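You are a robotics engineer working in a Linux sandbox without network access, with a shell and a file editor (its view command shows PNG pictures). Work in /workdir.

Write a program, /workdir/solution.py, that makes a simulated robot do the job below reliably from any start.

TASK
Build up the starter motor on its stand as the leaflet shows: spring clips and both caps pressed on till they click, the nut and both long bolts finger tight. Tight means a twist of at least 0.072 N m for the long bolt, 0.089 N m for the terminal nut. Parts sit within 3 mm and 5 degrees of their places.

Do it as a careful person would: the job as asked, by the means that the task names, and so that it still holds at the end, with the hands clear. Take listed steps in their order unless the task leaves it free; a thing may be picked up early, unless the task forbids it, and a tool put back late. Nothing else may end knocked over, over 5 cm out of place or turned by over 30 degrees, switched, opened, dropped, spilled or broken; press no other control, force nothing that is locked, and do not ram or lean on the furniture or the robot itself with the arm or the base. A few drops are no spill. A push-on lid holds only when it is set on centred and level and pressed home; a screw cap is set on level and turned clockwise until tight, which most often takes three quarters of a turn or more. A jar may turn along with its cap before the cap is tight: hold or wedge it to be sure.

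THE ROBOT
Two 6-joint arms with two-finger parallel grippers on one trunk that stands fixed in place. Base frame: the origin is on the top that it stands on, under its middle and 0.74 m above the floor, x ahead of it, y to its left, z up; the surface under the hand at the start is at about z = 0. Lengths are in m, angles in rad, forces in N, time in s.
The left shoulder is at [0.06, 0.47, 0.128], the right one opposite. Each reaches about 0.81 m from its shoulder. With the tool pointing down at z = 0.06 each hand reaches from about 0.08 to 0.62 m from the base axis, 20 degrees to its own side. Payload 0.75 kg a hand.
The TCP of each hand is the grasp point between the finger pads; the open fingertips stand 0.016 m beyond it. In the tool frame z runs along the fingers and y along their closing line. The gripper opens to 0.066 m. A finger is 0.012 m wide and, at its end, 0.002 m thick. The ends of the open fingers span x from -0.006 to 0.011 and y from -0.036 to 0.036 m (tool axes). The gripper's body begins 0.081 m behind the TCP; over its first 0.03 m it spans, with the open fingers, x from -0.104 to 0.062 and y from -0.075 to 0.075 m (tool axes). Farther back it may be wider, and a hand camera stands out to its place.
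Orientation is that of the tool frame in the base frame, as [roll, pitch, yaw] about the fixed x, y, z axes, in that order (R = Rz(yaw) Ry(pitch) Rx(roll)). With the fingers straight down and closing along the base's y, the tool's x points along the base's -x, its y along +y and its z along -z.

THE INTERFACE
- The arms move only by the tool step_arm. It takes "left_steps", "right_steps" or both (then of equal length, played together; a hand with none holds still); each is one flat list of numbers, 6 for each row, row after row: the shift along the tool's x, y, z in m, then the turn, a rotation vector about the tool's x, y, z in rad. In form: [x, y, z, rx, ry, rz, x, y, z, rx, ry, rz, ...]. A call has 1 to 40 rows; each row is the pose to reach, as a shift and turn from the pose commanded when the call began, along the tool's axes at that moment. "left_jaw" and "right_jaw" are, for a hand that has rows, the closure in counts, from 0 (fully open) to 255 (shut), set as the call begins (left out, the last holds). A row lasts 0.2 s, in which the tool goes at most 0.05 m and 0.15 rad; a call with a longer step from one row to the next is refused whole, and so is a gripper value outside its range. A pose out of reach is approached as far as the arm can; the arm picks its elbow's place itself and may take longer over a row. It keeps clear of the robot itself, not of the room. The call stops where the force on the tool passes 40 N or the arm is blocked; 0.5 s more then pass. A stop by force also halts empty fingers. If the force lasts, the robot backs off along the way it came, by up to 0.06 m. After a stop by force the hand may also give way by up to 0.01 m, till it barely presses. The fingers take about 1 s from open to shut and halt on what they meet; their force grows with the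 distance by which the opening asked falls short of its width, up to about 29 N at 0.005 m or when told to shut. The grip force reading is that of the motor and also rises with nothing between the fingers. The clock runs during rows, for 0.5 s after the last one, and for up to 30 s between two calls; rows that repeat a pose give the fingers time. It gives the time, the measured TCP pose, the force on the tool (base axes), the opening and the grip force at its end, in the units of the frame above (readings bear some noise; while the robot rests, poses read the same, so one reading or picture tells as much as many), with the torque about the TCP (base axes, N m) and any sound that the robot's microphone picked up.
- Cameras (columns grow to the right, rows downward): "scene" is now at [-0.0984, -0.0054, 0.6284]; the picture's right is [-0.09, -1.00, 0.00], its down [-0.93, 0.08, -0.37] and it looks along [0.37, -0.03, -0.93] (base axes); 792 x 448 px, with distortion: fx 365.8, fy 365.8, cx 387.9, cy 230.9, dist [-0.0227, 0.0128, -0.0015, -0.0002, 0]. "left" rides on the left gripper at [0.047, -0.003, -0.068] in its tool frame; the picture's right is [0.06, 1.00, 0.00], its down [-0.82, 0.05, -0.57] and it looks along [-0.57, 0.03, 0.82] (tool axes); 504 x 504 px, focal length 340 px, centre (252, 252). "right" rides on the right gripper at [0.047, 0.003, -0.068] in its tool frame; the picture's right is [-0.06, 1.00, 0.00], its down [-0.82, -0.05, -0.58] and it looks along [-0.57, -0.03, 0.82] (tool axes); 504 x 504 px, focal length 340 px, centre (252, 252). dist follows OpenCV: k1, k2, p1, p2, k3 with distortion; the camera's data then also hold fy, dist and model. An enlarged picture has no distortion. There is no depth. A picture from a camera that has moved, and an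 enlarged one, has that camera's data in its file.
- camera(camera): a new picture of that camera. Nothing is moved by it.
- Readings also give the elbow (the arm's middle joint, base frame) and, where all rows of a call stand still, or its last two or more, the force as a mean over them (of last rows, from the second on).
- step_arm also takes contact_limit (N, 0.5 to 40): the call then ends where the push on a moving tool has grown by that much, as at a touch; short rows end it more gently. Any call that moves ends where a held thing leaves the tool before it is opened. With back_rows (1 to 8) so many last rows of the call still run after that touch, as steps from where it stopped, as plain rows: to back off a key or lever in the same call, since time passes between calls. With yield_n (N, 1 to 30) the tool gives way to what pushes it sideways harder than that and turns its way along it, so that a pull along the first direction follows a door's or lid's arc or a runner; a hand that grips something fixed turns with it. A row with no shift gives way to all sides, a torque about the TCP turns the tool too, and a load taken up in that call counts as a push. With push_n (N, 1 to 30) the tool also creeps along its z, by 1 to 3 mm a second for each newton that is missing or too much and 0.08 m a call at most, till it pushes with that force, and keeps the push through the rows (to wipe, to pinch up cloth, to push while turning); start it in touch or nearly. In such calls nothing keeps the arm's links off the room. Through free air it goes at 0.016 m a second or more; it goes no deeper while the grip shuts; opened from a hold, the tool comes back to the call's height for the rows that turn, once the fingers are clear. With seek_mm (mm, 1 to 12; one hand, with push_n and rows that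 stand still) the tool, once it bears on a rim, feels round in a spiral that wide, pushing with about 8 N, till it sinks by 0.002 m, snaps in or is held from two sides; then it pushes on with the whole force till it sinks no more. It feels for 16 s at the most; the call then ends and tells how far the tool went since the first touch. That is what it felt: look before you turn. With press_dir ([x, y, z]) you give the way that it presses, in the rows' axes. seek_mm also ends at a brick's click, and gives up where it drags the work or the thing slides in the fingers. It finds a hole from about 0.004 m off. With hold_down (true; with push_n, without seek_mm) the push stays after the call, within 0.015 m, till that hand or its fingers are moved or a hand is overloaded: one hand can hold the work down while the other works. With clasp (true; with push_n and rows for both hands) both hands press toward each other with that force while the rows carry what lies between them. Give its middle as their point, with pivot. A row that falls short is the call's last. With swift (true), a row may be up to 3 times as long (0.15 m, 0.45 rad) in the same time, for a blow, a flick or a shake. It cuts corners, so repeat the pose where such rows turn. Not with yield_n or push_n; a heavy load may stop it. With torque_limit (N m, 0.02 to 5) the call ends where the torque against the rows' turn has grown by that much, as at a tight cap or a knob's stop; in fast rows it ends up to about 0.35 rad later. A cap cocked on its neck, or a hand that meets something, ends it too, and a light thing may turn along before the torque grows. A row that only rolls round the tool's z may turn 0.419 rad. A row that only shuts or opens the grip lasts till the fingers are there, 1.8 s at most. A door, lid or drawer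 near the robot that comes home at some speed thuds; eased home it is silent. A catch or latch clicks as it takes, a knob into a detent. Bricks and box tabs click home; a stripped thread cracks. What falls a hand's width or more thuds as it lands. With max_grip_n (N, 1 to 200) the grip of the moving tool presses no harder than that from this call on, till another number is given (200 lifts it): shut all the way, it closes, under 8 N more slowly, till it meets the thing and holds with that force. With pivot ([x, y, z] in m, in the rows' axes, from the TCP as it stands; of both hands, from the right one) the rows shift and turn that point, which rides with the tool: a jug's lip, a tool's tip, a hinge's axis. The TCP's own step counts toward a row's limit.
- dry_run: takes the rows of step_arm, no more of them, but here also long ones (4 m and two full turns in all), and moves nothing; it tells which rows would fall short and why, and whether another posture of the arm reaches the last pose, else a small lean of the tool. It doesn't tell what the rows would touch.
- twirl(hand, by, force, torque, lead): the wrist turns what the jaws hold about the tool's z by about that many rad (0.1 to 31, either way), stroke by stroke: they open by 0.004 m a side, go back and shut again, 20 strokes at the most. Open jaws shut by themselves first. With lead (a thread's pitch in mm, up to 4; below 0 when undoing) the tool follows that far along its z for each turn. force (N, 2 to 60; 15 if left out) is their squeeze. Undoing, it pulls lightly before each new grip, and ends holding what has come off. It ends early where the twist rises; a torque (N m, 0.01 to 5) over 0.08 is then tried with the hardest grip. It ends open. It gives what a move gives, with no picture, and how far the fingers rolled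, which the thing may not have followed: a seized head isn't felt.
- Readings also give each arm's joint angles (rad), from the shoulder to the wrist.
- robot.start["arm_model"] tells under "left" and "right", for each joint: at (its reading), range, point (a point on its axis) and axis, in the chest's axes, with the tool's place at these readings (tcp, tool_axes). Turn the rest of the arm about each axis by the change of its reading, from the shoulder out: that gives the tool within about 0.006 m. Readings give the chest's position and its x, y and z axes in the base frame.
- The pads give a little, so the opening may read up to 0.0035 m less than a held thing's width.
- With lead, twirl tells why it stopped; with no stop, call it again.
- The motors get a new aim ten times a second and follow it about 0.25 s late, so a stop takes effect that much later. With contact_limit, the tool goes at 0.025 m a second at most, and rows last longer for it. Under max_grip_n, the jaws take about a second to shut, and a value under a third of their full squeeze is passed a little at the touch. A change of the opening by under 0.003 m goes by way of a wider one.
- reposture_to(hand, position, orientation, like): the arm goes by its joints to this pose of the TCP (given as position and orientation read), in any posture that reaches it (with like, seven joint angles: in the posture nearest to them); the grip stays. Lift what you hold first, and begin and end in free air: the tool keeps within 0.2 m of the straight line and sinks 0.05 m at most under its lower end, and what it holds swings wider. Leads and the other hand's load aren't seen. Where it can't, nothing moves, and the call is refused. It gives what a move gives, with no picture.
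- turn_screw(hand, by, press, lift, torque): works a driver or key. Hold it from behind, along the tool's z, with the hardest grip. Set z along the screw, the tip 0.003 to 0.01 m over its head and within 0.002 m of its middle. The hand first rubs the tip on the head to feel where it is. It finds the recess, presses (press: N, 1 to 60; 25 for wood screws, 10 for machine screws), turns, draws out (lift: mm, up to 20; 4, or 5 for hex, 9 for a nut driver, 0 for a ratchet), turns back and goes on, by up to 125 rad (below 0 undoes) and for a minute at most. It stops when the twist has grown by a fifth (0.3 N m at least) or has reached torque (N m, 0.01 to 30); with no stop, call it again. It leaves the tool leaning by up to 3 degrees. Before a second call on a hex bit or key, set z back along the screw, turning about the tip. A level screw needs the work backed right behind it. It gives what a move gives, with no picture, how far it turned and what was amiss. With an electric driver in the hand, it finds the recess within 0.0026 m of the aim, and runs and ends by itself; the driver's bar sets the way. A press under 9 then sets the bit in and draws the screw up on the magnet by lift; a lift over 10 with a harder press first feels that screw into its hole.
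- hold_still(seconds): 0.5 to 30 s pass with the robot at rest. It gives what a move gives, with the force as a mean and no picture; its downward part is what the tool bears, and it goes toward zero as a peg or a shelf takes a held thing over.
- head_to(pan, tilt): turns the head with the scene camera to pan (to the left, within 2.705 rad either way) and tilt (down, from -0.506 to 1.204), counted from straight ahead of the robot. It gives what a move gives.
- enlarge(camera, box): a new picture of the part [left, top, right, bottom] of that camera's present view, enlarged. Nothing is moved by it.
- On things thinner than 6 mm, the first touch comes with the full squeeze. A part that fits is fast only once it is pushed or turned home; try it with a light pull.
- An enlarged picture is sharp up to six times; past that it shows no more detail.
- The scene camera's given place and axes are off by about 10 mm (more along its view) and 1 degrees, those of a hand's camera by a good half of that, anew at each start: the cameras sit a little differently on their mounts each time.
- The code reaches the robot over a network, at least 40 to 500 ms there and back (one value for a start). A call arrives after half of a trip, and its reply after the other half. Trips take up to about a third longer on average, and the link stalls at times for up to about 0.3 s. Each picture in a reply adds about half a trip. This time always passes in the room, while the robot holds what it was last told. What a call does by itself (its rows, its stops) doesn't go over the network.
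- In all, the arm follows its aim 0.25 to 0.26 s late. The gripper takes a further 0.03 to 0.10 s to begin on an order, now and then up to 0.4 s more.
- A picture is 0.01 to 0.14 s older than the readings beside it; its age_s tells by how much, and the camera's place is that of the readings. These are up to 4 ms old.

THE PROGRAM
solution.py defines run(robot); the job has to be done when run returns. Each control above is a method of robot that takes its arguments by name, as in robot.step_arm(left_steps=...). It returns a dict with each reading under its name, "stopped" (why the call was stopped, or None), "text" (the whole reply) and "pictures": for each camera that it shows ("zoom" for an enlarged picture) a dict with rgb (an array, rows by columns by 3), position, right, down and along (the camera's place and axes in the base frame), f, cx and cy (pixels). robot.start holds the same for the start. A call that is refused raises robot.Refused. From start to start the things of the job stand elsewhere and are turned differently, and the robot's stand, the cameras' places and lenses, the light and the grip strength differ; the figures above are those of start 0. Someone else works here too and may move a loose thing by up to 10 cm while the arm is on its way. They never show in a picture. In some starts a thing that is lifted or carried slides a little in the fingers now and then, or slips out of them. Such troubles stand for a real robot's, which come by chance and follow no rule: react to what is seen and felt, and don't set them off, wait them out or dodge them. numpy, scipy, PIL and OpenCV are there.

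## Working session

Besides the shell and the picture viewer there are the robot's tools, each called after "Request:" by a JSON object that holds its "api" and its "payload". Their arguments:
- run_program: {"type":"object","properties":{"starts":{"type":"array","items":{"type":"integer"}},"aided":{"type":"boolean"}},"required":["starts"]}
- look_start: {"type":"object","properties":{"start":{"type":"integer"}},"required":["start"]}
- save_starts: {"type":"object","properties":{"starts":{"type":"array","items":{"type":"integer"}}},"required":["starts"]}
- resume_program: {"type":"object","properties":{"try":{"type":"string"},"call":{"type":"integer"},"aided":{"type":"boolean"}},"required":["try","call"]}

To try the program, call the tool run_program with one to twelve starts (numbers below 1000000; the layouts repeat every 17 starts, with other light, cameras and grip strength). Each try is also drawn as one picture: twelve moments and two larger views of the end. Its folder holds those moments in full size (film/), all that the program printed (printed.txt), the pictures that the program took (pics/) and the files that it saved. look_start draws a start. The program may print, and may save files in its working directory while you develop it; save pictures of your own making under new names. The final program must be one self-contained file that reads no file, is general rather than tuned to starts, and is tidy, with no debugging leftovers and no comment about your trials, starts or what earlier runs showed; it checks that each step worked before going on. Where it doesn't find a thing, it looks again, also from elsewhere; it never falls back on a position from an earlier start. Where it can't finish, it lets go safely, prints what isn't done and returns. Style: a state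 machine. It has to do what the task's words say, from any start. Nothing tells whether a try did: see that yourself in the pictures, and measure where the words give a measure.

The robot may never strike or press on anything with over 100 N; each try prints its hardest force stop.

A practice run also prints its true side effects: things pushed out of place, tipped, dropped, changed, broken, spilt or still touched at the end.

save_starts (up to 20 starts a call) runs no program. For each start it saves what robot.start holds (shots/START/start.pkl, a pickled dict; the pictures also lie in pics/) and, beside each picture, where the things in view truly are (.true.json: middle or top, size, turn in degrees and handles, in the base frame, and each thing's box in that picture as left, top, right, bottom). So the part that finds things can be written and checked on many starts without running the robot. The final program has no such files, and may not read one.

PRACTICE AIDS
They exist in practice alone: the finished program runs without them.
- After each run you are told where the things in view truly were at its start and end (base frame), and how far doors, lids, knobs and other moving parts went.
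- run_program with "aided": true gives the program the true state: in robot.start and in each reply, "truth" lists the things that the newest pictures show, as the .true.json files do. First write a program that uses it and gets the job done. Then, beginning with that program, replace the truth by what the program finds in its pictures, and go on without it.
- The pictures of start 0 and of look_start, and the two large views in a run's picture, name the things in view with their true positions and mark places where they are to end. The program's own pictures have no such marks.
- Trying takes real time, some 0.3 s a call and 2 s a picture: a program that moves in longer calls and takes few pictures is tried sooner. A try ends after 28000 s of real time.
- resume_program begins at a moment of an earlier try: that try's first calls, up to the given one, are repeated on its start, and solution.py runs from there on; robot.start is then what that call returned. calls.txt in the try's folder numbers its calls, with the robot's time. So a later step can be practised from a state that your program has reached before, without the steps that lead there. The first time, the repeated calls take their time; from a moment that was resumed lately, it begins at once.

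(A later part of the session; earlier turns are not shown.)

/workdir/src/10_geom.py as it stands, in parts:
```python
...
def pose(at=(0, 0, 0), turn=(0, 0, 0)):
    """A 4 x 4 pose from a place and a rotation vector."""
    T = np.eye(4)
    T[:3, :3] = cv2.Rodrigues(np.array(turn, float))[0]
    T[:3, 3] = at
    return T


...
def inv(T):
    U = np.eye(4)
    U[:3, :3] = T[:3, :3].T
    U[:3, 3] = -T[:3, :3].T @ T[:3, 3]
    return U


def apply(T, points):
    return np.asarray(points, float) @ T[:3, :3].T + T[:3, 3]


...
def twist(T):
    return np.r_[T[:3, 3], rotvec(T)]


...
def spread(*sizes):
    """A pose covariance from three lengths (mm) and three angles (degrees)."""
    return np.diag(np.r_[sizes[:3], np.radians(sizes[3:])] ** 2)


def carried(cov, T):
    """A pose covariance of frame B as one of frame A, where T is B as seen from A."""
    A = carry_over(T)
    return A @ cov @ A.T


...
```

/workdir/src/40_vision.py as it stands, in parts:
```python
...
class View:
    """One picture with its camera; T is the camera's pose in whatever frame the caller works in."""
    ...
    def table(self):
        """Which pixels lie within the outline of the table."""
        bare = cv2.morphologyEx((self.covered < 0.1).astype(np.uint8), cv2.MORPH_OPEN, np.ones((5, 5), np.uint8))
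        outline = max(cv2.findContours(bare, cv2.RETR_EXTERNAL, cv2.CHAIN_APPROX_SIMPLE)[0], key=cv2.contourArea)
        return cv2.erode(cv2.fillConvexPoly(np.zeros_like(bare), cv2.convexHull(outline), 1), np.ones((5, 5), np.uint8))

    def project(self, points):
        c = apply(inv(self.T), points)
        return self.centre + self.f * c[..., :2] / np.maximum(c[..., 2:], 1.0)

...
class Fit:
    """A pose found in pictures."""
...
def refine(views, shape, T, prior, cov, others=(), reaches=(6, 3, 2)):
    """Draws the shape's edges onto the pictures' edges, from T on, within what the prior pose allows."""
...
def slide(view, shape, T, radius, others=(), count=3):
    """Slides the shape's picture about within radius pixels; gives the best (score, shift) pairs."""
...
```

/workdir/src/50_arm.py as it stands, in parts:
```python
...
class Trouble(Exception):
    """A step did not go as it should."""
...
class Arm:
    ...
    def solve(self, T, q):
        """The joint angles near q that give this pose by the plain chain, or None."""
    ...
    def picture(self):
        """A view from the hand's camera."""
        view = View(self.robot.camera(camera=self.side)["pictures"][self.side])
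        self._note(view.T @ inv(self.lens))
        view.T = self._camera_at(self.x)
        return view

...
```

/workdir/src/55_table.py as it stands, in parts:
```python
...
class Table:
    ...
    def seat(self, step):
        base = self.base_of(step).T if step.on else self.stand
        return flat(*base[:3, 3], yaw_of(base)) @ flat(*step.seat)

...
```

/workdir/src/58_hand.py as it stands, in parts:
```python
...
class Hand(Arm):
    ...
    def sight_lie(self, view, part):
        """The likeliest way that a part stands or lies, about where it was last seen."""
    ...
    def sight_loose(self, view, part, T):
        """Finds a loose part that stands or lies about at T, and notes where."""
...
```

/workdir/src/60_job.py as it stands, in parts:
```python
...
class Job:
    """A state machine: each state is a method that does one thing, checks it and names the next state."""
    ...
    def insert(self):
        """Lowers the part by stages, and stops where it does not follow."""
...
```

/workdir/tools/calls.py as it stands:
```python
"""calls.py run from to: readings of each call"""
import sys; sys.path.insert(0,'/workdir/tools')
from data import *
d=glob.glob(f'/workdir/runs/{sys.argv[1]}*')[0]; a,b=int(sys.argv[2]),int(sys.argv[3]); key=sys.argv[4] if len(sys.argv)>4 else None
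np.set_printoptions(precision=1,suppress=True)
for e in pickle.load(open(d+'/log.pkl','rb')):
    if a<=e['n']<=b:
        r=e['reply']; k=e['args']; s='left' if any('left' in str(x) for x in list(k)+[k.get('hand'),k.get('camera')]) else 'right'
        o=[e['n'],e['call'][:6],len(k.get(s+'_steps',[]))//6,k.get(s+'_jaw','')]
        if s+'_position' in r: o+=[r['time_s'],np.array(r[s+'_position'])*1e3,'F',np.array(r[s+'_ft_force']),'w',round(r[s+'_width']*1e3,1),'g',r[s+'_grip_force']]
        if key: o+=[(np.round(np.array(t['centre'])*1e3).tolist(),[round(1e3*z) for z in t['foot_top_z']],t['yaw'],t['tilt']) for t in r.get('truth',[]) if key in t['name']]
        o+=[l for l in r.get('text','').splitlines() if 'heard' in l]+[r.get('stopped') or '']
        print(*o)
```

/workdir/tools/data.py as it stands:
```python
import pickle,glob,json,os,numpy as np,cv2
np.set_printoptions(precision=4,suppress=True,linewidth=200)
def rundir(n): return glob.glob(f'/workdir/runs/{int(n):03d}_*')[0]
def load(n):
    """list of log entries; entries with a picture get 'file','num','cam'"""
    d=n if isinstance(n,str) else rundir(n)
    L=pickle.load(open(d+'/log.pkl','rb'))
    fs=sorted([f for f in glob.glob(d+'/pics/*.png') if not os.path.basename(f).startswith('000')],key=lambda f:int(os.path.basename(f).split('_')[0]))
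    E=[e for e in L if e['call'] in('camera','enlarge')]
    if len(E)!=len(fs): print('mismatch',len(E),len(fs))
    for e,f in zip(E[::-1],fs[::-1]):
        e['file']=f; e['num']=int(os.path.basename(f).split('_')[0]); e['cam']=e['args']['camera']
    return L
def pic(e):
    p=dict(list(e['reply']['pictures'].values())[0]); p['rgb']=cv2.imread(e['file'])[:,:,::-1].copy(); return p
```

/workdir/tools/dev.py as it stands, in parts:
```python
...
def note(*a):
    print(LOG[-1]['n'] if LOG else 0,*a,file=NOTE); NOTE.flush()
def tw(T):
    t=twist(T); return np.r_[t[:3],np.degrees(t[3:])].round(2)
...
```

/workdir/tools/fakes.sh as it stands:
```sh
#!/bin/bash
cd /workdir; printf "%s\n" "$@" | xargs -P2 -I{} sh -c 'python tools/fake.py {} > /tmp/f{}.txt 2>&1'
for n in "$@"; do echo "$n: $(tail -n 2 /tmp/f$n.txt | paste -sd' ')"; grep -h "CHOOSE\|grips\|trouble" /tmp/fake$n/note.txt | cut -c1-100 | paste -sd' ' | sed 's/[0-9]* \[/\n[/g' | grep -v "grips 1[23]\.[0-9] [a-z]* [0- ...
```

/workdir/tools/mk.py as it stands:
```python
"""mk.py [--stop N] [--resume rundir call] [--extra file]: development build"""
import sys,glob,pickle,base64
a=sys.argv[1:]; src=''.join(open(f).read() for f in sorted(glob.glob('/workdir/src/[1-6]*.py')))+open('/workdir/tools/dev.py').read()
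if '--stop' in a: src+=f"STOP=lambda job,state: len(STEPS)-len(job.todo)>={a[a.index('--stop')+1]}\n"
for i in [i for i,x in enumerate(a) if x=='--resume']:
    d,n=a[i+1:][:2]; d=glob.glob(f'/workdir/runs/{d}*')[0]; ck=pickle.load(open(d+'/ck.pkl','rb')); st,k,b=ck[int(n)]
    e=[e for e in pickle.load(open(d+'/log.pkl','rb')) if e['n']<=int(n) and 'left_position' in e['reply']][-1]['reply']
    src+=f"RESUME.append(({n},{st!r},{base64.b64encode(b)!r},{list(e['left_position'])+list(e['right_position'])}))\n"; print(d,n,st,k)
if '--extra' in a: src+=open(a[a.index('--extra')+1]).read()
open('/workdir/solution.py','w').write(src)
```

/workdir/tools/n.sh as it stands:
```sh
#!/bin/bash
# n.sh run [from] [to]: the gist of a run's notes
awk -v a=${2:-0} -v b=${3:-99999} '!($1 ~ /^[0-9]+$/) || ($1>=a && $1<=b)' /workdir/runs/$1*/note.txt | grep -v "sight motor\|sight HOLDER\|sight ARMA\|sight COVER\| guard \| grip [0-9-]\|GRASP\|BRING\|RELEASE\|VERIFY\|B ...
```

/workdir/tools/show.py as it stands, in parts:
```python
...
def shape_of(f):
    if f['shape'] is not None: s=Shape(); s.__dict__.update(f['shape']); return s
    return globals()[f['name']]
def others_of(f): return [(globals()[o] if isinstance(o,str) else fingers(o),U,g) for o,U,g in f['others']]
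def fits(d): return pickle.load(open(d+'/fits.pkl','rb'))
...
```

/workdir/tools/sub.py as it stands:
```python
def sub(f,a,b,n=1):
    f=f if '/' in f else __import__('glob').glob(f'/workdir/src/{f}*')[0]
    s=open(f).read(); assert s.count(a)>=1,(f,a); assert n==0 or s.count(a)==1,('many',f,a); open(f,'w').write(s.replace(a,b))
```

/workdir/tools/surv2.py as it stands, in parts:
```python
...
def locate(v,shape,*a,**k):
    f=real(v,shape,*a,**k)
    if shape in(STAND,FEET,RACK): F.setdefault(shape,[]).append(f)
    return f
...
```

```bash
cd /workdir && grep -h "inspected" runs/034_start117/note.txt | cut -c1-70; cat > tools/ver_set.py <<'E'
import sys; sys.path.insert(0,'/workdir/tools')
from show import *
import re
def verifies(pattern):
    for d in sorted(glob.glob('/workdir/runs/'+pattern)):
        if not os.path.exists(d+'/fits.pkl'): continue
        N={int(l.split()[0]) for l in open(d+'/note.txt') if ' verify ' in l}
        L={e['n']:e for e in load(d)}; F=fits(d)
        for n in sorted(N):
            ff=[f for f in F if f['n']==n]
            if len(ff)==2 and 'file' in L[n]: yield os.path.basename(d),n,L[n],ff[0],ff[1]
E
cat > /tmp/v.py <<'E'
import sys; sys.path.insert(0,'/workdir/tools')
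from ver_set import *
import collections
Z=collections.defaultdict(list)
for pat in ('031*','032*','034*'):
  for d,n,e,m,f in verifies(pat):
    t=tw(inv(f['fit']['prior'])@f['fit']['T']); Z[f['name']].append((t[2],np.hypot(*t[:2]),f['fit']['score'],d,n))
for k,v in Z.items():
    v.sort(); print(k,len(v),[f'{x[0]:.1f}' for x in v[:2]],[f'{x[0]:.1f}/{x[2]:.2f}@{x[3][:3]}_{x[3][9:]}:{x[4]}' for x in v[-4:]],'aside',max(x[1] for x in v).round(1))
E
python /tmp/v.py
```

```text
275   inspected 0.6 64 [-0.5 -1.1 -9.4  0.8  1.8  7.3]
275   inspected 0.6 147 [  3.4 -10.8  15.6  13.9   3.4   2.9]
291   inspected 0.7 64 [-0.2 -1.3 -8.6  1.   1.3  8. ]
291   inspected 0.5 108 [-0.1  2.4 -2.7  0.5  1.1  3.1]
307   inspected 0.7 58 [-0.4 -1.1 -8.9  0.8  1.2  7.5]
307   inspected 0.6 148 [  3.4 -10.8  15.8  14.1   3.3   2.8]
323   inspected 0.7 61 [-0.3 -1.2 -8.8  0.3  1.4  8.7]
323   inspected 0.5 121 [-0.1 -0.5 -1.  -5.5  0.6  8.1]
339   inspected 0.6 64 [-0.3 -1.2 -8.7  0.3  1.3  9. ]
339   inspected 0.5 129 [ 0.4 -2.   5.8  3.9  0.3  6.8]
355   inspected 0.7 65 [-0.1 -1.4 -8.2  0.8  1.3  7.1]
355   inspected 0.5 133 [ 0.4 -2.5  4.5 -1.   1.   7.7]
373   inspected 0.5 199 [-0.2  0.7 -0.1  0.7 -0.9  0.1]
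373   inspected 0.5 202 [-0.   0.6  0.   0.  -1.3 -0.5]
PINION 32 ['-1.1', '-0.9'] ['-0.4/0.65@032_101:46', '-0.4/0.66@031_89:45', '-0.4/0.64@031_87:46', '-0.2/0.67@031_91:58'] aside 0.9
PLATE 32 ['-0.7', '-0.7'] ['-0.3/0.66@031_85:62', '-0.3/0.59@032_94:62', '-0.2/0.51@034_126:63', '-0.1/0.66@032_101:65'] aside 1.3
HOUSING 32 ['-1.2', '-1.0'] ['-0.1/0.69@032_95:86', '-0.0/0.71@034_123:93', '0.1/0.75@032_98:90', '0.1/0.74@034_126:85'] aside 1.4
ARMATURE 32 ['0.6', '1.2'] ['3.0/0.55@032_101:139', '3.1/0.51@032_94:140', '3.1/0.50@034_123:144', '3.7/0.55@034_122:157'] aside 3.7
HOLDER 32 ['-1.1', '-1.1'] ['-0.7/0.68@031_82:165', '-0.7/0.68@034_128:168', '-0.7/0.68@032_92:168', '-0.5/0.60@034_121:162'] aside 1.1
NUT 31 ['-5.4', '-3.0'] ['0.9/0.62@032_95:183', '1.0/0.54@031_89:192', '1.4/0.58@032_83:184', '1.5/0.51@032_101:199'] aside 1.8
BRUSH 128 ['-3.9', '-2.7'] ['9.2/0.52@034_117:273', '9.8/0.62@031_90:287', '9.9/0.65@034_109:323', '10.2/0.66@034_122:282'] aside 3.4
CLIP 128 ['-3.0', '-2.7'] ['2.3/0.51@034_127:455', '2.3/0.51@034_122:430', '2.8/0.54@032_104:438', '7.1/0.48@031_91:360'] aside 3.7
COLLAR 31 ['-2.9', '-2.0'] ['1.8/0.52@032_107:457', '1.8/0.53@034_109:521', '1.9/0.55@032_104:553', '1.9/0.54@034_123:508'] aside 1.6
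COVER 31 ['-0.4', '-0.3'] ['0.5/0.63@034_118:530', '0.5/0.59@032_97:637', '0.5/0.59@031_85:513', '0.6/0.57@032_83:520'] aside 1.5
BOLT 62 ['-4.6', '-4.4'] ['-1.6/0.64@031_87:774', '-1.6/0.66@032_86:870', '-0.6/0.58@032_94:679', '0.0/0.50@032_101:684'] aside 2.0
RED_CAP 31 ['-0.1', '0.5'] ['3.3/0.71@034_127:738', '3.3/0.72@031_82:716', '3.9/0.69@032_94:755', '4.0/0.68@034_123:749'] aside 1.3
GREY_CAP 31 ['-2.2', '-1.2'] ['1.3/0.55@032_104:912', '1.3/0.59@032_94:778', '1.5/0.54@031_82:736', '1.6/0.53@034_127:760'] aside 1.3
```

```bash
cd /workdir && cat > /tmp/v.py <<'E'
import sys; sys.path.insert(0,'/workdir/tools')
from ver_set import *
def locate_all(views, shape, prior, cov, others=(), ways=(np.eye(4),), tries=3):
    view, middle = views[0], shape.points.mean(0)
    found = []
    for way in ways:
        seed, doubt = prior @ way, carried(cov, inv(way))
        at = view.project(apply(seed, middle))
        J = np.array([(view.project(apply(seed @ pose(d[:3], d[3:]), middle)) - at) * 1e3 for d in np.eye(6) * 1e-3]).T
        blur = J @ doubt @ J.T + np.eye(2)
        radius = min(3 * np.sqrt(np.linalg.eigvalsh(blur)[-1]), 160)
        for score, shift in slide(view, shape, seed, radius, others, tries):
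            step = doubt @ J.T @ np.linalg.solve(blur, shift)
            odd = shift @ np.linalg.solve(blur, shift)
            found.append((score / (1 + odd / 60), seed @ pose(step[:3], step[3:]), seed, doubt))
    found.sort(key=lambda one: -one[0])
    out=[]
    for _, T, seed, doubt in found[:tries]+[(0,prior,prior,cov)]:
        f=refine(views, shape, T, seed, doubt, others); s=twist(inv(seed)@f.T); out.append((f,s@np.linalg.solve(doubt,s),s[2]))
    return out
for pat in ('031*','032*','034*'):
  for d,n,e,m,f in verifies(pat):
    t=tw(inv(f['fit']['prior'])@f['fit']['T'])
    if f['name'] in('BRUSH','CLIP') and abs(t[2])>3.5 or f['name']=='NUT' and t[2]<-5:
        v=View(pic(e),f['cam']); T=f['fit']['prior']
        cov=spread(0.6,0.6,2.5,1,1,2)+carried(spread(0.45,0.45,0.5,0.17,0.17,0.17),inv(T)@v.T)
        print(d,n,f['name'],t[2],[f'{x.score:.2f}x{x.count} odd{o:.0f} z{z:.1f}' for x,o,z in locate_all([v],shape_of(f),T,cov,others_of(f))])
E
python /tmp/v.py
```

```text
031_start83 313 BRUSH 7.67 ['0.59x114 odd7 z1.1', '0.66x148 odd12 z7.7', '0.64x118 odd12 z7.3', '0.60x131 odd7 z1.5']
031_start85 278 BRUSH 3.66 ['0.75x128 odd4 z3.2', '0.63x123 odd6 z1.4', '0.65x148 odd12 z7.5', '0.74x128 odd4 z3.4']
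031_start87 537 BRUSH 5.62 ['0.62x126 odd3 z0.9', '0.61x138 odd9 z5.9', '0.42x108 odd19 z-1.3', '0.63x122 odd3 z0.8']
031_start89 309 BRUSH 4.08 ['0.58x125 odd3 z4.1', '0.51x146 odd5 z4.0', '0.47x115 odd14 z1.7', '0.68x131 odd1 z1.3']
031_start90 287 BRUSH 9.83 ['0.59x98 odd2 z0.2', '0.62x148 odd29 z9.9', '0.48x39 odd12 z-5.0', '0.57x101 odd2 z0.0']
031_start90 311 BRUSH 8.96 ['0.53x96 odd9 z1.9', '0.66x148 odd22 z9.1', '0.40x111 odd20 z3.0', '0.56x96 odd11 z1.8']
031_start90 355 BRUSH 8.27 ['0.57x94 odd4 z-0.1', '0.64x148 odd25 z8.2', '0.64x148 odd26 z8.6', '0.53x116 odd19 z6.1']
031_start91 360 CLIP 7.06 ['0.44x205 odd1 z0.8', '0.49x207 odd30 z7.2', '0.45x207 odd2 z0.8', '0.44x205 odd1 z0.9']
032_start101 344 BRUSH 5.61 ['0.60x91 odd13 z3.5', '0.60x115 odd15 z7.8', '0.61x117 odd6 z5.7', '0.60x90 odd13 z3.5']
032_start107 189 NUT -5.43 ['0.57x162 odd11 z-5.3', '0.51x166 odd14 z5.5', '0.46x160 odd10 z-0.3', '0.57x164 odd12 z-5.3']
032_start86 504 BRUSH 8.44 ['0.63x148 odd21 z8.6', '0.64x148 odd25 z8.6', '0.46x133 odd35 z3.5', '0.62x103 odd9 z3.1']
032_start88 305 BRUSH 5.52 ['0.53x136 odd8 z5.6', '0.42x102 odd12 z-3.8', '0.40x94 odd12 z-3.9', '0.61x122 odd2 z1.6']
032_start94 265 BRUSH 7.34 ['0.51x116 odd16 z5.5', '0.56x148 odd37 z12.3', '0.53x148 odd11 z7.4', '0.51x116 odd17 z5.8']
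032_start94 391 BRUSH 7.71 ['0.50x131 odd22 z7.7', '0.46x109 odd20 z7.2', '0.43x114 odd23 z1.4', '0.53x118 odd5 z2.4']
032_start96 335 BRUSH 5.87 ['0.66x130 odd5 z2.1', '0.68x148 odd7 z5.9', '0.54x148 odd21 z8.2', '0.60x148 odd11 z6.7']
034_start109 323 BRUSH 9.88 ['0.55x134 odd6 z4.0', '0.61x103 odd2 z-0.6', '0.65x120 odd21 z10.0', '0.62x116 odd2 z-0.6']
034_start117 273 BRUSH 9.16 ['0.48x95 odd8 z1.8', '0.54x148 odd21 z9.5', '0.48x148 odd13 z8.0', '0.47x95 odd9 z2.4']
034_start118 258 BRUSH 4.41 ['0.61x142 odd12 z4.2', '0.45x127 odd19 z7.2', '0.38x121 odd12 z3.8', '0.66x131 odd15 z4.5']
034_start121 253 BRUSH 5.94 ['0.59x94 odd5 z0.3', '0.66x131 odd11 z4.9', '0.65x98 odd17 z5.5', '0.63x98 odd7 z1.0']
034_start122 282 BRUSH 10.17 ['0.65x99 odd24 z7.8', '0.66x115 odd27 z10.3', '0.29x95 odd11 z0.0', '0.65x114 odd28 z8.0']
034_start122 346 BRUSH 6.25 ['0.64x107 odd12 z0.4', '0.65x137 odd10 z6.3', '0.61x115 odd10 z6.3', '0.64x94 odd5 z-0.4']
034_start123 277 BRUSH 3.65 ['0.56x132 odd7 z4.0', '0.49x148 odd10 z0.2', '0.56x135 odd12 z5.8', '0.57x131 odd7 z4.0']
034_start123 301 BRUSH -3.92 ['0.48x138 odd2 z2.5', '0.39x84 odd18 z-4.6', '0.41x124 odd8 z1.3', '0.49x134 odd2 z2.9']
034_start123 328 BRUSH 7.97 ['0.57x110 odd6 z3.8', '0.59x118 odd17 z7.9', '0.47x127 odd21 z3.3', '0.55x99 odd4 z3.8']
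034_start124 332 BRUSH 6.94 ['0.63x111 odd6 z1.7', '0.61x124 odd12 z6.9', '0.66x130 odd12 z6.9', '0.57x148 odd21 z7.0']
034_start126 322 BRUSH 6.07 ['0.67x130 odd1 z0.0', '0.68x140 odd10 z6.5', '0.72x143 odd12 z6.1', '0.67x109 odd1 z0.2']
034_start126 346 BRUSH 5.92 ['0.61x126 odd12 z6.6', '0.60x104 odd8 z2.7', '0.62x132 odd7 z5.4', '0.62x128 odd9 z6.1']
034_start127 349 BRUSH 4.63 ['0.62x115 odd12 z4.7', '0.57x142 odd11 z6.6', '0.38x115 odd28 z1.0', '0.62x110 odd12 z4.5']
034_start128 301 BRUSH 3.67 ['0.68x114 odd4 z3.9', '0.67x86 odd1 z-0.4', '0.49x116 odd10 z-0.6', '0.68x112 odd5 z4.3']
```

```bash
cd /workdir && python - <<'E'
import sys; sys.path.insert(0,'/workdir/tools')
from sub import sub
sub('40','''    doubt: np.ndarray = None    # and its covariance

''','''    doubt: np.ndarray = None    # and its covariance
    odd: float = 0.0            # how far it lies from the prior pose, in squared spreads

    def merit(self):
        """How much speaks for it beside a fit nearby; the fewer its edges, the more the prior counts."""
        return self.score - self.odd / 10 / np.sqrt(self.count + 1)

''')
sub('40','''    shown, step = np.concatenate(shown), np.linalg.solve(H, g)
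''','''    shown, step, away = np.concatenate(shown), np.linalg.solve(H, g), twist(inv(prior) @ T)
''')
sub('40','''apply(inv(T), views[0].T[:3, 3])))
''','''apply(inv(T), views[0].T[:3, 3])), away @ firmness @ away)
''')
sub('40','''    return max(fits, key=lambda fit: fit.score, default=Fit(prior, prior))''','''    return max(fits, key=Fit.merit, default=Fit(prior, prior))''')
E
cat > /tmp/v.py <<'E'
import sys; sys.path.insert(0,'/workdir/tools')
from ver_set import *
import collections
Z=collections.defaultdict(list)
for pat in ('032*','034*'):
  seen=collections.defaultdict(list)
  for d,n,e,m,f in verifies(pat):
    seen[d].append((n,e,m,f))
  for d,V in seen.items():
    for i,(n,e,m,f) in enumerate(V):
      v=View(pic(e),f['cam'])
      for n2,_,_,g in V[i+1:i+4]:
        if g['name']==f['name'] and np.linalg.norm((g['fit']['prior']-f['fit']['prior'])[:2,3])<5: continue
        if g['name'] not in('NUT','BRUSH','CLIP','COLLAR','BOLT','RED_CAP','GREY_CAP') or Z[g['name']].__len__()>70: continue
        T=g['fit']['prior']
        x=locate([v],shape_of(g),T,spread(0.8,0.8,3,1.5,1.5,5),others_of(f)+[(shape_of(f),f['fit']['prior'],-0.2)],tries=5)
        t=tw(inv(T)@x.T)
        if x.count>40: Z[g['name']].append((x.score,x.merit(),x.count,t[2],np.hypot(*t[:2])))
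for k,v in Z.items():
    v=np.array(v); 
    if not len(v): continue
    ok=(abs(v[:,3])<3)&(v[:,4]<2.5)
    print(k,len(v),'score',np.percentile(v[:,0],[50,90,100]).round(2),'merit',np.percentile(v[:,1],[50,90,100]).round(2),'in place',ok.sum(),np.sort(v[ok,0])[::-1][:6].round(2))
E
time python /tmp/v.py
```

```text
NUT 23 score [0.32 0.35 0.39] merit [0.21 0.24 0.29] in place 1 [0.23]
BRUSH 71 score [0.44 0.62 0.68] merit [0.35 0.48 0.63] in place 13 [0.56 0.54 0.52 0.48 0.44 0.43]
CLIP 71 score [0.41 0.56 0.76] merit [0.29 0.45 0.52] in place 15 [0.6  0.6  0.55 0.53 0.5  0.47]
COLLAR 71 score [0.25 0.3  0.35] merit [0.21 0.26 0.32] in place 45 [0.35 0.35 0.32 0.31 0.3  0.3 ]
BOLT 71 score [0.25 0.44 0.57] merit [0.18 0.32 0.56] in place 48 [0.57 0.57 0.53 0.46 0.4  0.39]
RED_CAP 17 score [0.14 0.25 0.31] merit [0.08 0.12 0.13] in place 13 [0.16 0.16 0.16 0.15 0.14 0.14]
GREY_CAP 51 score [0.26 0.32 0.35] merit [0.17 0.21 0.24] in place 32 [0.34 0.33 0.33 0.32 0.3  0.29]
real	1m15.273s
user	1m11.503s
sys	0m3.748s
```

```bash
cd /workdir && python - <<'E'
import sys; sys.path.insert(0,'/workdir/tools')
from sub import sub
sub('58','''    def sight_loose(self, view, part, T):
        """Finds a loose part that stands or lies about at T, and notes where."""''','''    def sight_loose(self, view, part, T, least):
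        """Finds a loose part that stands or lies about at T, by at least that share of its edges, and notes where."""''')
sub('58','''ways, least=0.42)''','''ways, least)''')
sub('60','''    @property
    def clicked(self):''','''    @property
    def least(self):
        """The share of a loose part's edges that has to show. Less will do at another look, for the light may be poor."""
        return max(0.42 - 0.06 * self.failures, 0.3)

    @property
    def clicked(self):''')
sub('60','''hand.sight_lie(view, part))''','''hand.sight_lie(view, part), self.least)''')
sub('60','''hand.sight_loose(hand.picture(), part, before)''','''hand.sight_loose(hand.picture(), part, before, self.least)''')
sub('60','''150, inward + turn, -0.15)''','''150, inward + turn + 0.3 * np.sin(2 * self.failures), -0.15)''')
sub('60','''key=lambda fit: fit.score - 0.05 * (fit is not fits[0])''','''key=lambda fit: fit.merit() - 0.05 * (fit is not fits[0])''')
E
for r in 121 118 125; do echo == $r; grep -n "trouble" runs/034_start$r/note.txt | cut -c1-100; done; bash tools/n.sh 034_start121 470 500 | cut -c1-300
```

```text
== 121
646:478   trouble the end cover is no longer in the hand
657:489   trouble the end cover is not where it was
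== 118
890:723   trouble the fingers slipped off the long bolt
== 125
610:441   trouble the left arm stopped short: stopped in row 5 (left hand): the held thing left the 

470 sight COLLAR 0.52 133 [-0.1 -0.2 1.4 -0.8 -0.8 -0. ] | verify felt [-0.1 -0.1 -0.1 0.4 0.3 -30.2] seen [-0.2 -0.2 1.2 -0.3 -0.6 -30.2] | [735s] CHOOSE end cover | [735s] EXAMINE | [735s] PLAN
471 grips 13.5 left 0.0 42 True
473 part [1.6 1.9 0.3 0. -0. -0.2] [-154. 245. 0.3] 176
476 lowered [-0.1 -0. 0.6]
477 grasped 21.4
478 trouble the end cover is no longer in the hand | [751s] RECOVER
482 [754s] SURVEY
486 survey [] | [756s] CHOOSE end cover | [756s] EXAMINE | [756s] PLAN
487 grips 13.5 left 0.0 42 True
489 trouble the end cover is not where it was | [764s] RECOVER
493 [768s] SURVEY
497 survey [] | [770s] CHOOSE end cover | [770s] EXAMINE | [770s] PLAN
498 grips 13.5 left 0.0 42 True
500 part [-1. -1.8 0.2 -0. -0. -0.2] [-165.8 188.2 0.2] -8
```

```bash
cd /workdir && bash tools/n.sh 034_start118 700 760 | cut -c1-220; bash tools/n.sh 034_start125 432 470 | cut -c1-220 | grep -v stage
```

```text
700 rolled 2.5 [0.1 0.2 0.3] -1.0
702 [1228s] STROKE | hover [-0.6 -0.2 0. ]
703 grasped 9.5
705 rolled 1.9 [-0. -0. 0.1] 3.0
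707 [1241s] STROKE | hover [-0.5 -0.5 -0.5]
708 grasped 9.3
710 rolled 1.2 [0.2 0. -0.5] 2.0
712 [1254s] STROKE | hover [-0.2 -0.4 -1.6]
713 hover [0.6 -0.5 0.2]
714 grasped 9.1
716 rolled 0.6 [-0.2 0.1 0.4] 2.0
718 [1268s] STROKE | hover [-0.7 0.4 0.8]
719 grasped 9.3
721 STOPPED step_arm stopped in row 29 (right hand): the torque grew by the amount asked; the commanded pose is now the measured one
722 rolled 0.0 [9.5 -2.7 0.1] -9.0
723 trouble the fingers slipped off the long bolt | [1282s] RECOVER
727 [1286s] INSPECT
731 inspected 0.6 301 [0.5 -0.6 0.2 -0. 0.2 41.1] | inspected 0.1 297 [-3.8 0.1 10.7 17.2 -2.1 45.9] | [1296s] TIGHTEN
732 range -2.9 2.9
737 lowered [-0.9 -0.8 0.2] | [1308s] STROKE | hover [-0.9 -0.8 0.2]
738 grasped 9.0
740 STOPPED step_arm stopped in row 3 (right hand): the torque grew by the amount asked; the commanded pose is now the measured one
742 twisted 7.0 9.1
743 twisted 16.0 9.0 | rolled 0.5 [-1. -1. 0.] 16.0
745 [1318s] CHOOSE red cap | [1318s] EXAMINE | [1318s] PLAN
746 grips 13.5 right 0.0 35 True
748 sight RED_CAP 0.73 123 [-0.3 0.9 0.2 0.1 -0.1 -1.1] | part [-0.3 0.8 0. 0. -0. -0. ] [-58.4 -248.7 0. ] -6
751 lowered [-0.1 0.3 -0.5]
752 grasped 14.1
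753 [1334s] SIZE_UP
754 held RED_CAP 0.67 76 [-0. 0.3 0.4 0.4 0.1 0. ] | hold 0.5 [0. 0.3 0.3 0.2 0.1 0. ]
756 held RED_CAP 0.68 75 [-0. -0.3 0.3 -0.3 -0.1 0. ] | hold 0.1 [-0. -0. 0. -0. -0. 0.] | align [-0. 0.9 -4. ] [0.1 0. -0. ]
759 entry [0.9 0.3 0. ]
760 stage 5.5 [0. -0.5 -0.9]

432 sight COLLAR 0.46 128 [-1. -0.5 1.5 0.8 0.3 0. ] | verify felt [-0.7 -0.4 -0.8 0.4 0.1 -150.2] seen [0.2 0.5 -0.1 0.6 -0.4 -150.2] | [695s] CHOOSE end cover | [695s] EXAMINE | [695s] PLAN
433 grips 13.5 left 0.0 42 True
435 part [-1.4 -2.5 0.4 -0. -0. 0.1] [-159.2 264.4 0.4] 0
438 lowered [0.2 -0.3 -0.1]
439 grasped 21.4
440 STOPPED step_arm stopped in row 5 (left hand): the held thing left the tool; the commanded pose is now the measured one
441 trouble the left arm stopped short: stopped in row 5 (left hand): the held thing left the tool; the commanded pose is now the measured one | [714s] RECOVER
445 [717s] SURVEY
449 survey [] | [719s] CHOOSE end cover | [719s] EXAMINE | [719s] PLAN
450 grips 13.5 left 0.0 42 True
452 part [-1. -2. 0.2 -0. 0. 0.2] [-158.6 266.6 0.2] 1
455 lowered [-0.3 0.9 -0.5]
456 grasped 20.1
457 [738s] SIZE_UP
458 held COVER 0.57 605 [-0.2 -0.4 0.8 -0.2 0.1 0.1] | hold 1.1 [-0.2 -0.4 0.7 -0.2 0.1 0.1]
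460 held COVER 0.6 604 [-0. -0.1 -0. -0.1 -0. 0.1] | hold 0.2 [-0. -0. -0. -0.1 0. 0. ] | align [-2. 0.2 -1.3] [-0.2 0.1 -0.4]
463 entry [-0.4 0.2 -0.3]
```

```bash
cd /workdir && for d in runs/03[0-4]*; do [ -f $d/note.txt ] && awk -v d=$(basename $d) '/CHOOSE/{k=$4" "$5} /lowered/{l=$0} /grasped/&&k~/cover/{printf "%s:%s ",substr(d,1,3) substr(d,10),$3} /trouble/&&k~/cover/{printf "[T %s] ",$1}' $d/note.txt; done; echo; grep -n "^cover" -A2 src/35_parts.py; python tools/calls.py 034_start125 437 441;  python tools/calls.py 034_start121 475 479; python tools/calls.py 034_start125 454 457
```

```text
03067:21.5 03071:21.2 03075:20.5 03077:21.0 03078:21.1 03079:19.9 03182:21.2 03185:20.1 03187:21.4 03189:19.8 03190:20.0 03191:21.3 03193:21.4 032101:20.0 032104:21.6 032107:19.9 03283:21.5 03286:21.6 03288:21.4 03292:21.2 03294:21.6 03295:21.3 03296:21.3 03297:21.5 03298:21.5 034109:21.2 034117:21.3 034118:19.9 034120:21.3 034121:21.4 [T 478] [T 489] 034121:21.6 034122:21.3 034123:20.0 034124:19.8 034125:21.4 [T 441] 034125:20.1 034126:21.2 034127:21.2 034128:21.3 
152:cover = Kind("end cover", COVER, 35.5, 32, (0.21, 0.13, -0.2), 22, 33.2, 180, FACETS,
153-             extras=((0, 0, 43, 0, 7.5, 32), (0, 0, 0, 0, 11, 46)))
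154-bolt = Kind("long bolt", BOLT, 6.5, 117, (0.2, -0.15, -0.2), 10, 110.5, 60, HEXAGON, lean=-0.28,
437 step_a 3  708.1 [ 16.4 265.   57.3] F [-0.6 -0.7  8.4] w 41.5 g 0.2 
438 step_a 3  709.4 [ 16.4 265.1  51.7] F [-0.2 -0.5 12.4] w 41.6 g 0.0 
439 step_a 1 255 710.7 [ 16.1 265.5  51.7] F [-1.5 -6.8 -0.2] w 21.4 g 29.9 
440 step_a 5  712.7 [ 15.8 267.1  82.5] F [0.1 0.9 0.1] w 0.1 g 14.5 stopped in row 5 (left hand): the held thing left the tool; the commanded pose is now the measured one
441 repost 0  713.5 [ 15.9 267.   82.5] F [ 0.7  4.4 -2.8] w 0.1 g 15.0 
475 step_a 3  746.5 [ 29.  247.   55.2] F [-1.1 -0.2  6.1] w 41.5 g 0.1 
476 step_a 3  747.8 [ 28.4 247.3  50.5] F [ 1.2 -6.4  8. ] w 41.4 g 0.0 
477 step_a 1 255 749.0 [ 28.3 246.8  50.7] F [-0.9 -0.4 -0.3] w 21.4 g 33.1 
478 step_a 5  750.6 [ 28.3 246.4  80.9] F [-1.6 -2.7 -7.8] w 0.1 g 16.5 
479 camera 0  
454 step_a 3  733.4 [ 15.9 266.6  56.6] F [-1.7 -0.1  7.3] w 42.2 g 0.0 
455 step_a 3  734.6 [ 16.6 265.9  52.3] F [-1.6  0.3  8. ] w 42.2 g 0.0 
456 step_a 1 255 735.9 [ 16.8 265.9  52.2] F [0.  1.3 0.6] w 20.1 g 30.0 
457 step_a 5  737.6 [ 16.7 267.2  80.6] F [ -0.6  -0.7 -10.4] w 20.1 g 29.5 
```

```bash
cd /workdir && python - <<'E'
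import sys; sys.path.insert(0,'/workdir/tools')
from sub import sub
sub('60','''        self.table.refuted.clear()
        raise Trouble(f"the {kind.name} is not to be seen")''','''        self.table.refuted.clear()
        if self.brought:
            return self.inspect
        raise Trouble(f"the {kind.name} is not to be seen")''')
sub('60','''    @property
    def clicked(self):''','''    @property
    def brought(self):
        """Whether a part has been carried to this step's seat."""
        return self.misses is not None

    @property
    def clicked(self):''')
sub('60','''if at_motor and self.misses is not None else 20)''','''if at_motor and self.brought else 20)''')
sub('60','''        self.part, self.grip, self.failures, self.tried, self.table.clicks = None, None, 0, [], 0
''','''        self.part = self.grip = self.misses = None
        self.failures, self.tried, self.table.clicks = 0, [], 0
''')
E
python tools/mk.py && bash tools/fakes.sh 2 13
```

```text
2: The motor is built up. 660 calls 85 s
[1050s] CHOOSE red cap 623   grips 11.5 right 11.5 35 True 
13: The motor is built up. 643 calls 83 s
[431s] CHOOSE brush 264   grips 7.4 right 0.0 18 True 
[638s] CHOOSE thrust collar 398   grips 9.4 left 22.9 39 True 
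```

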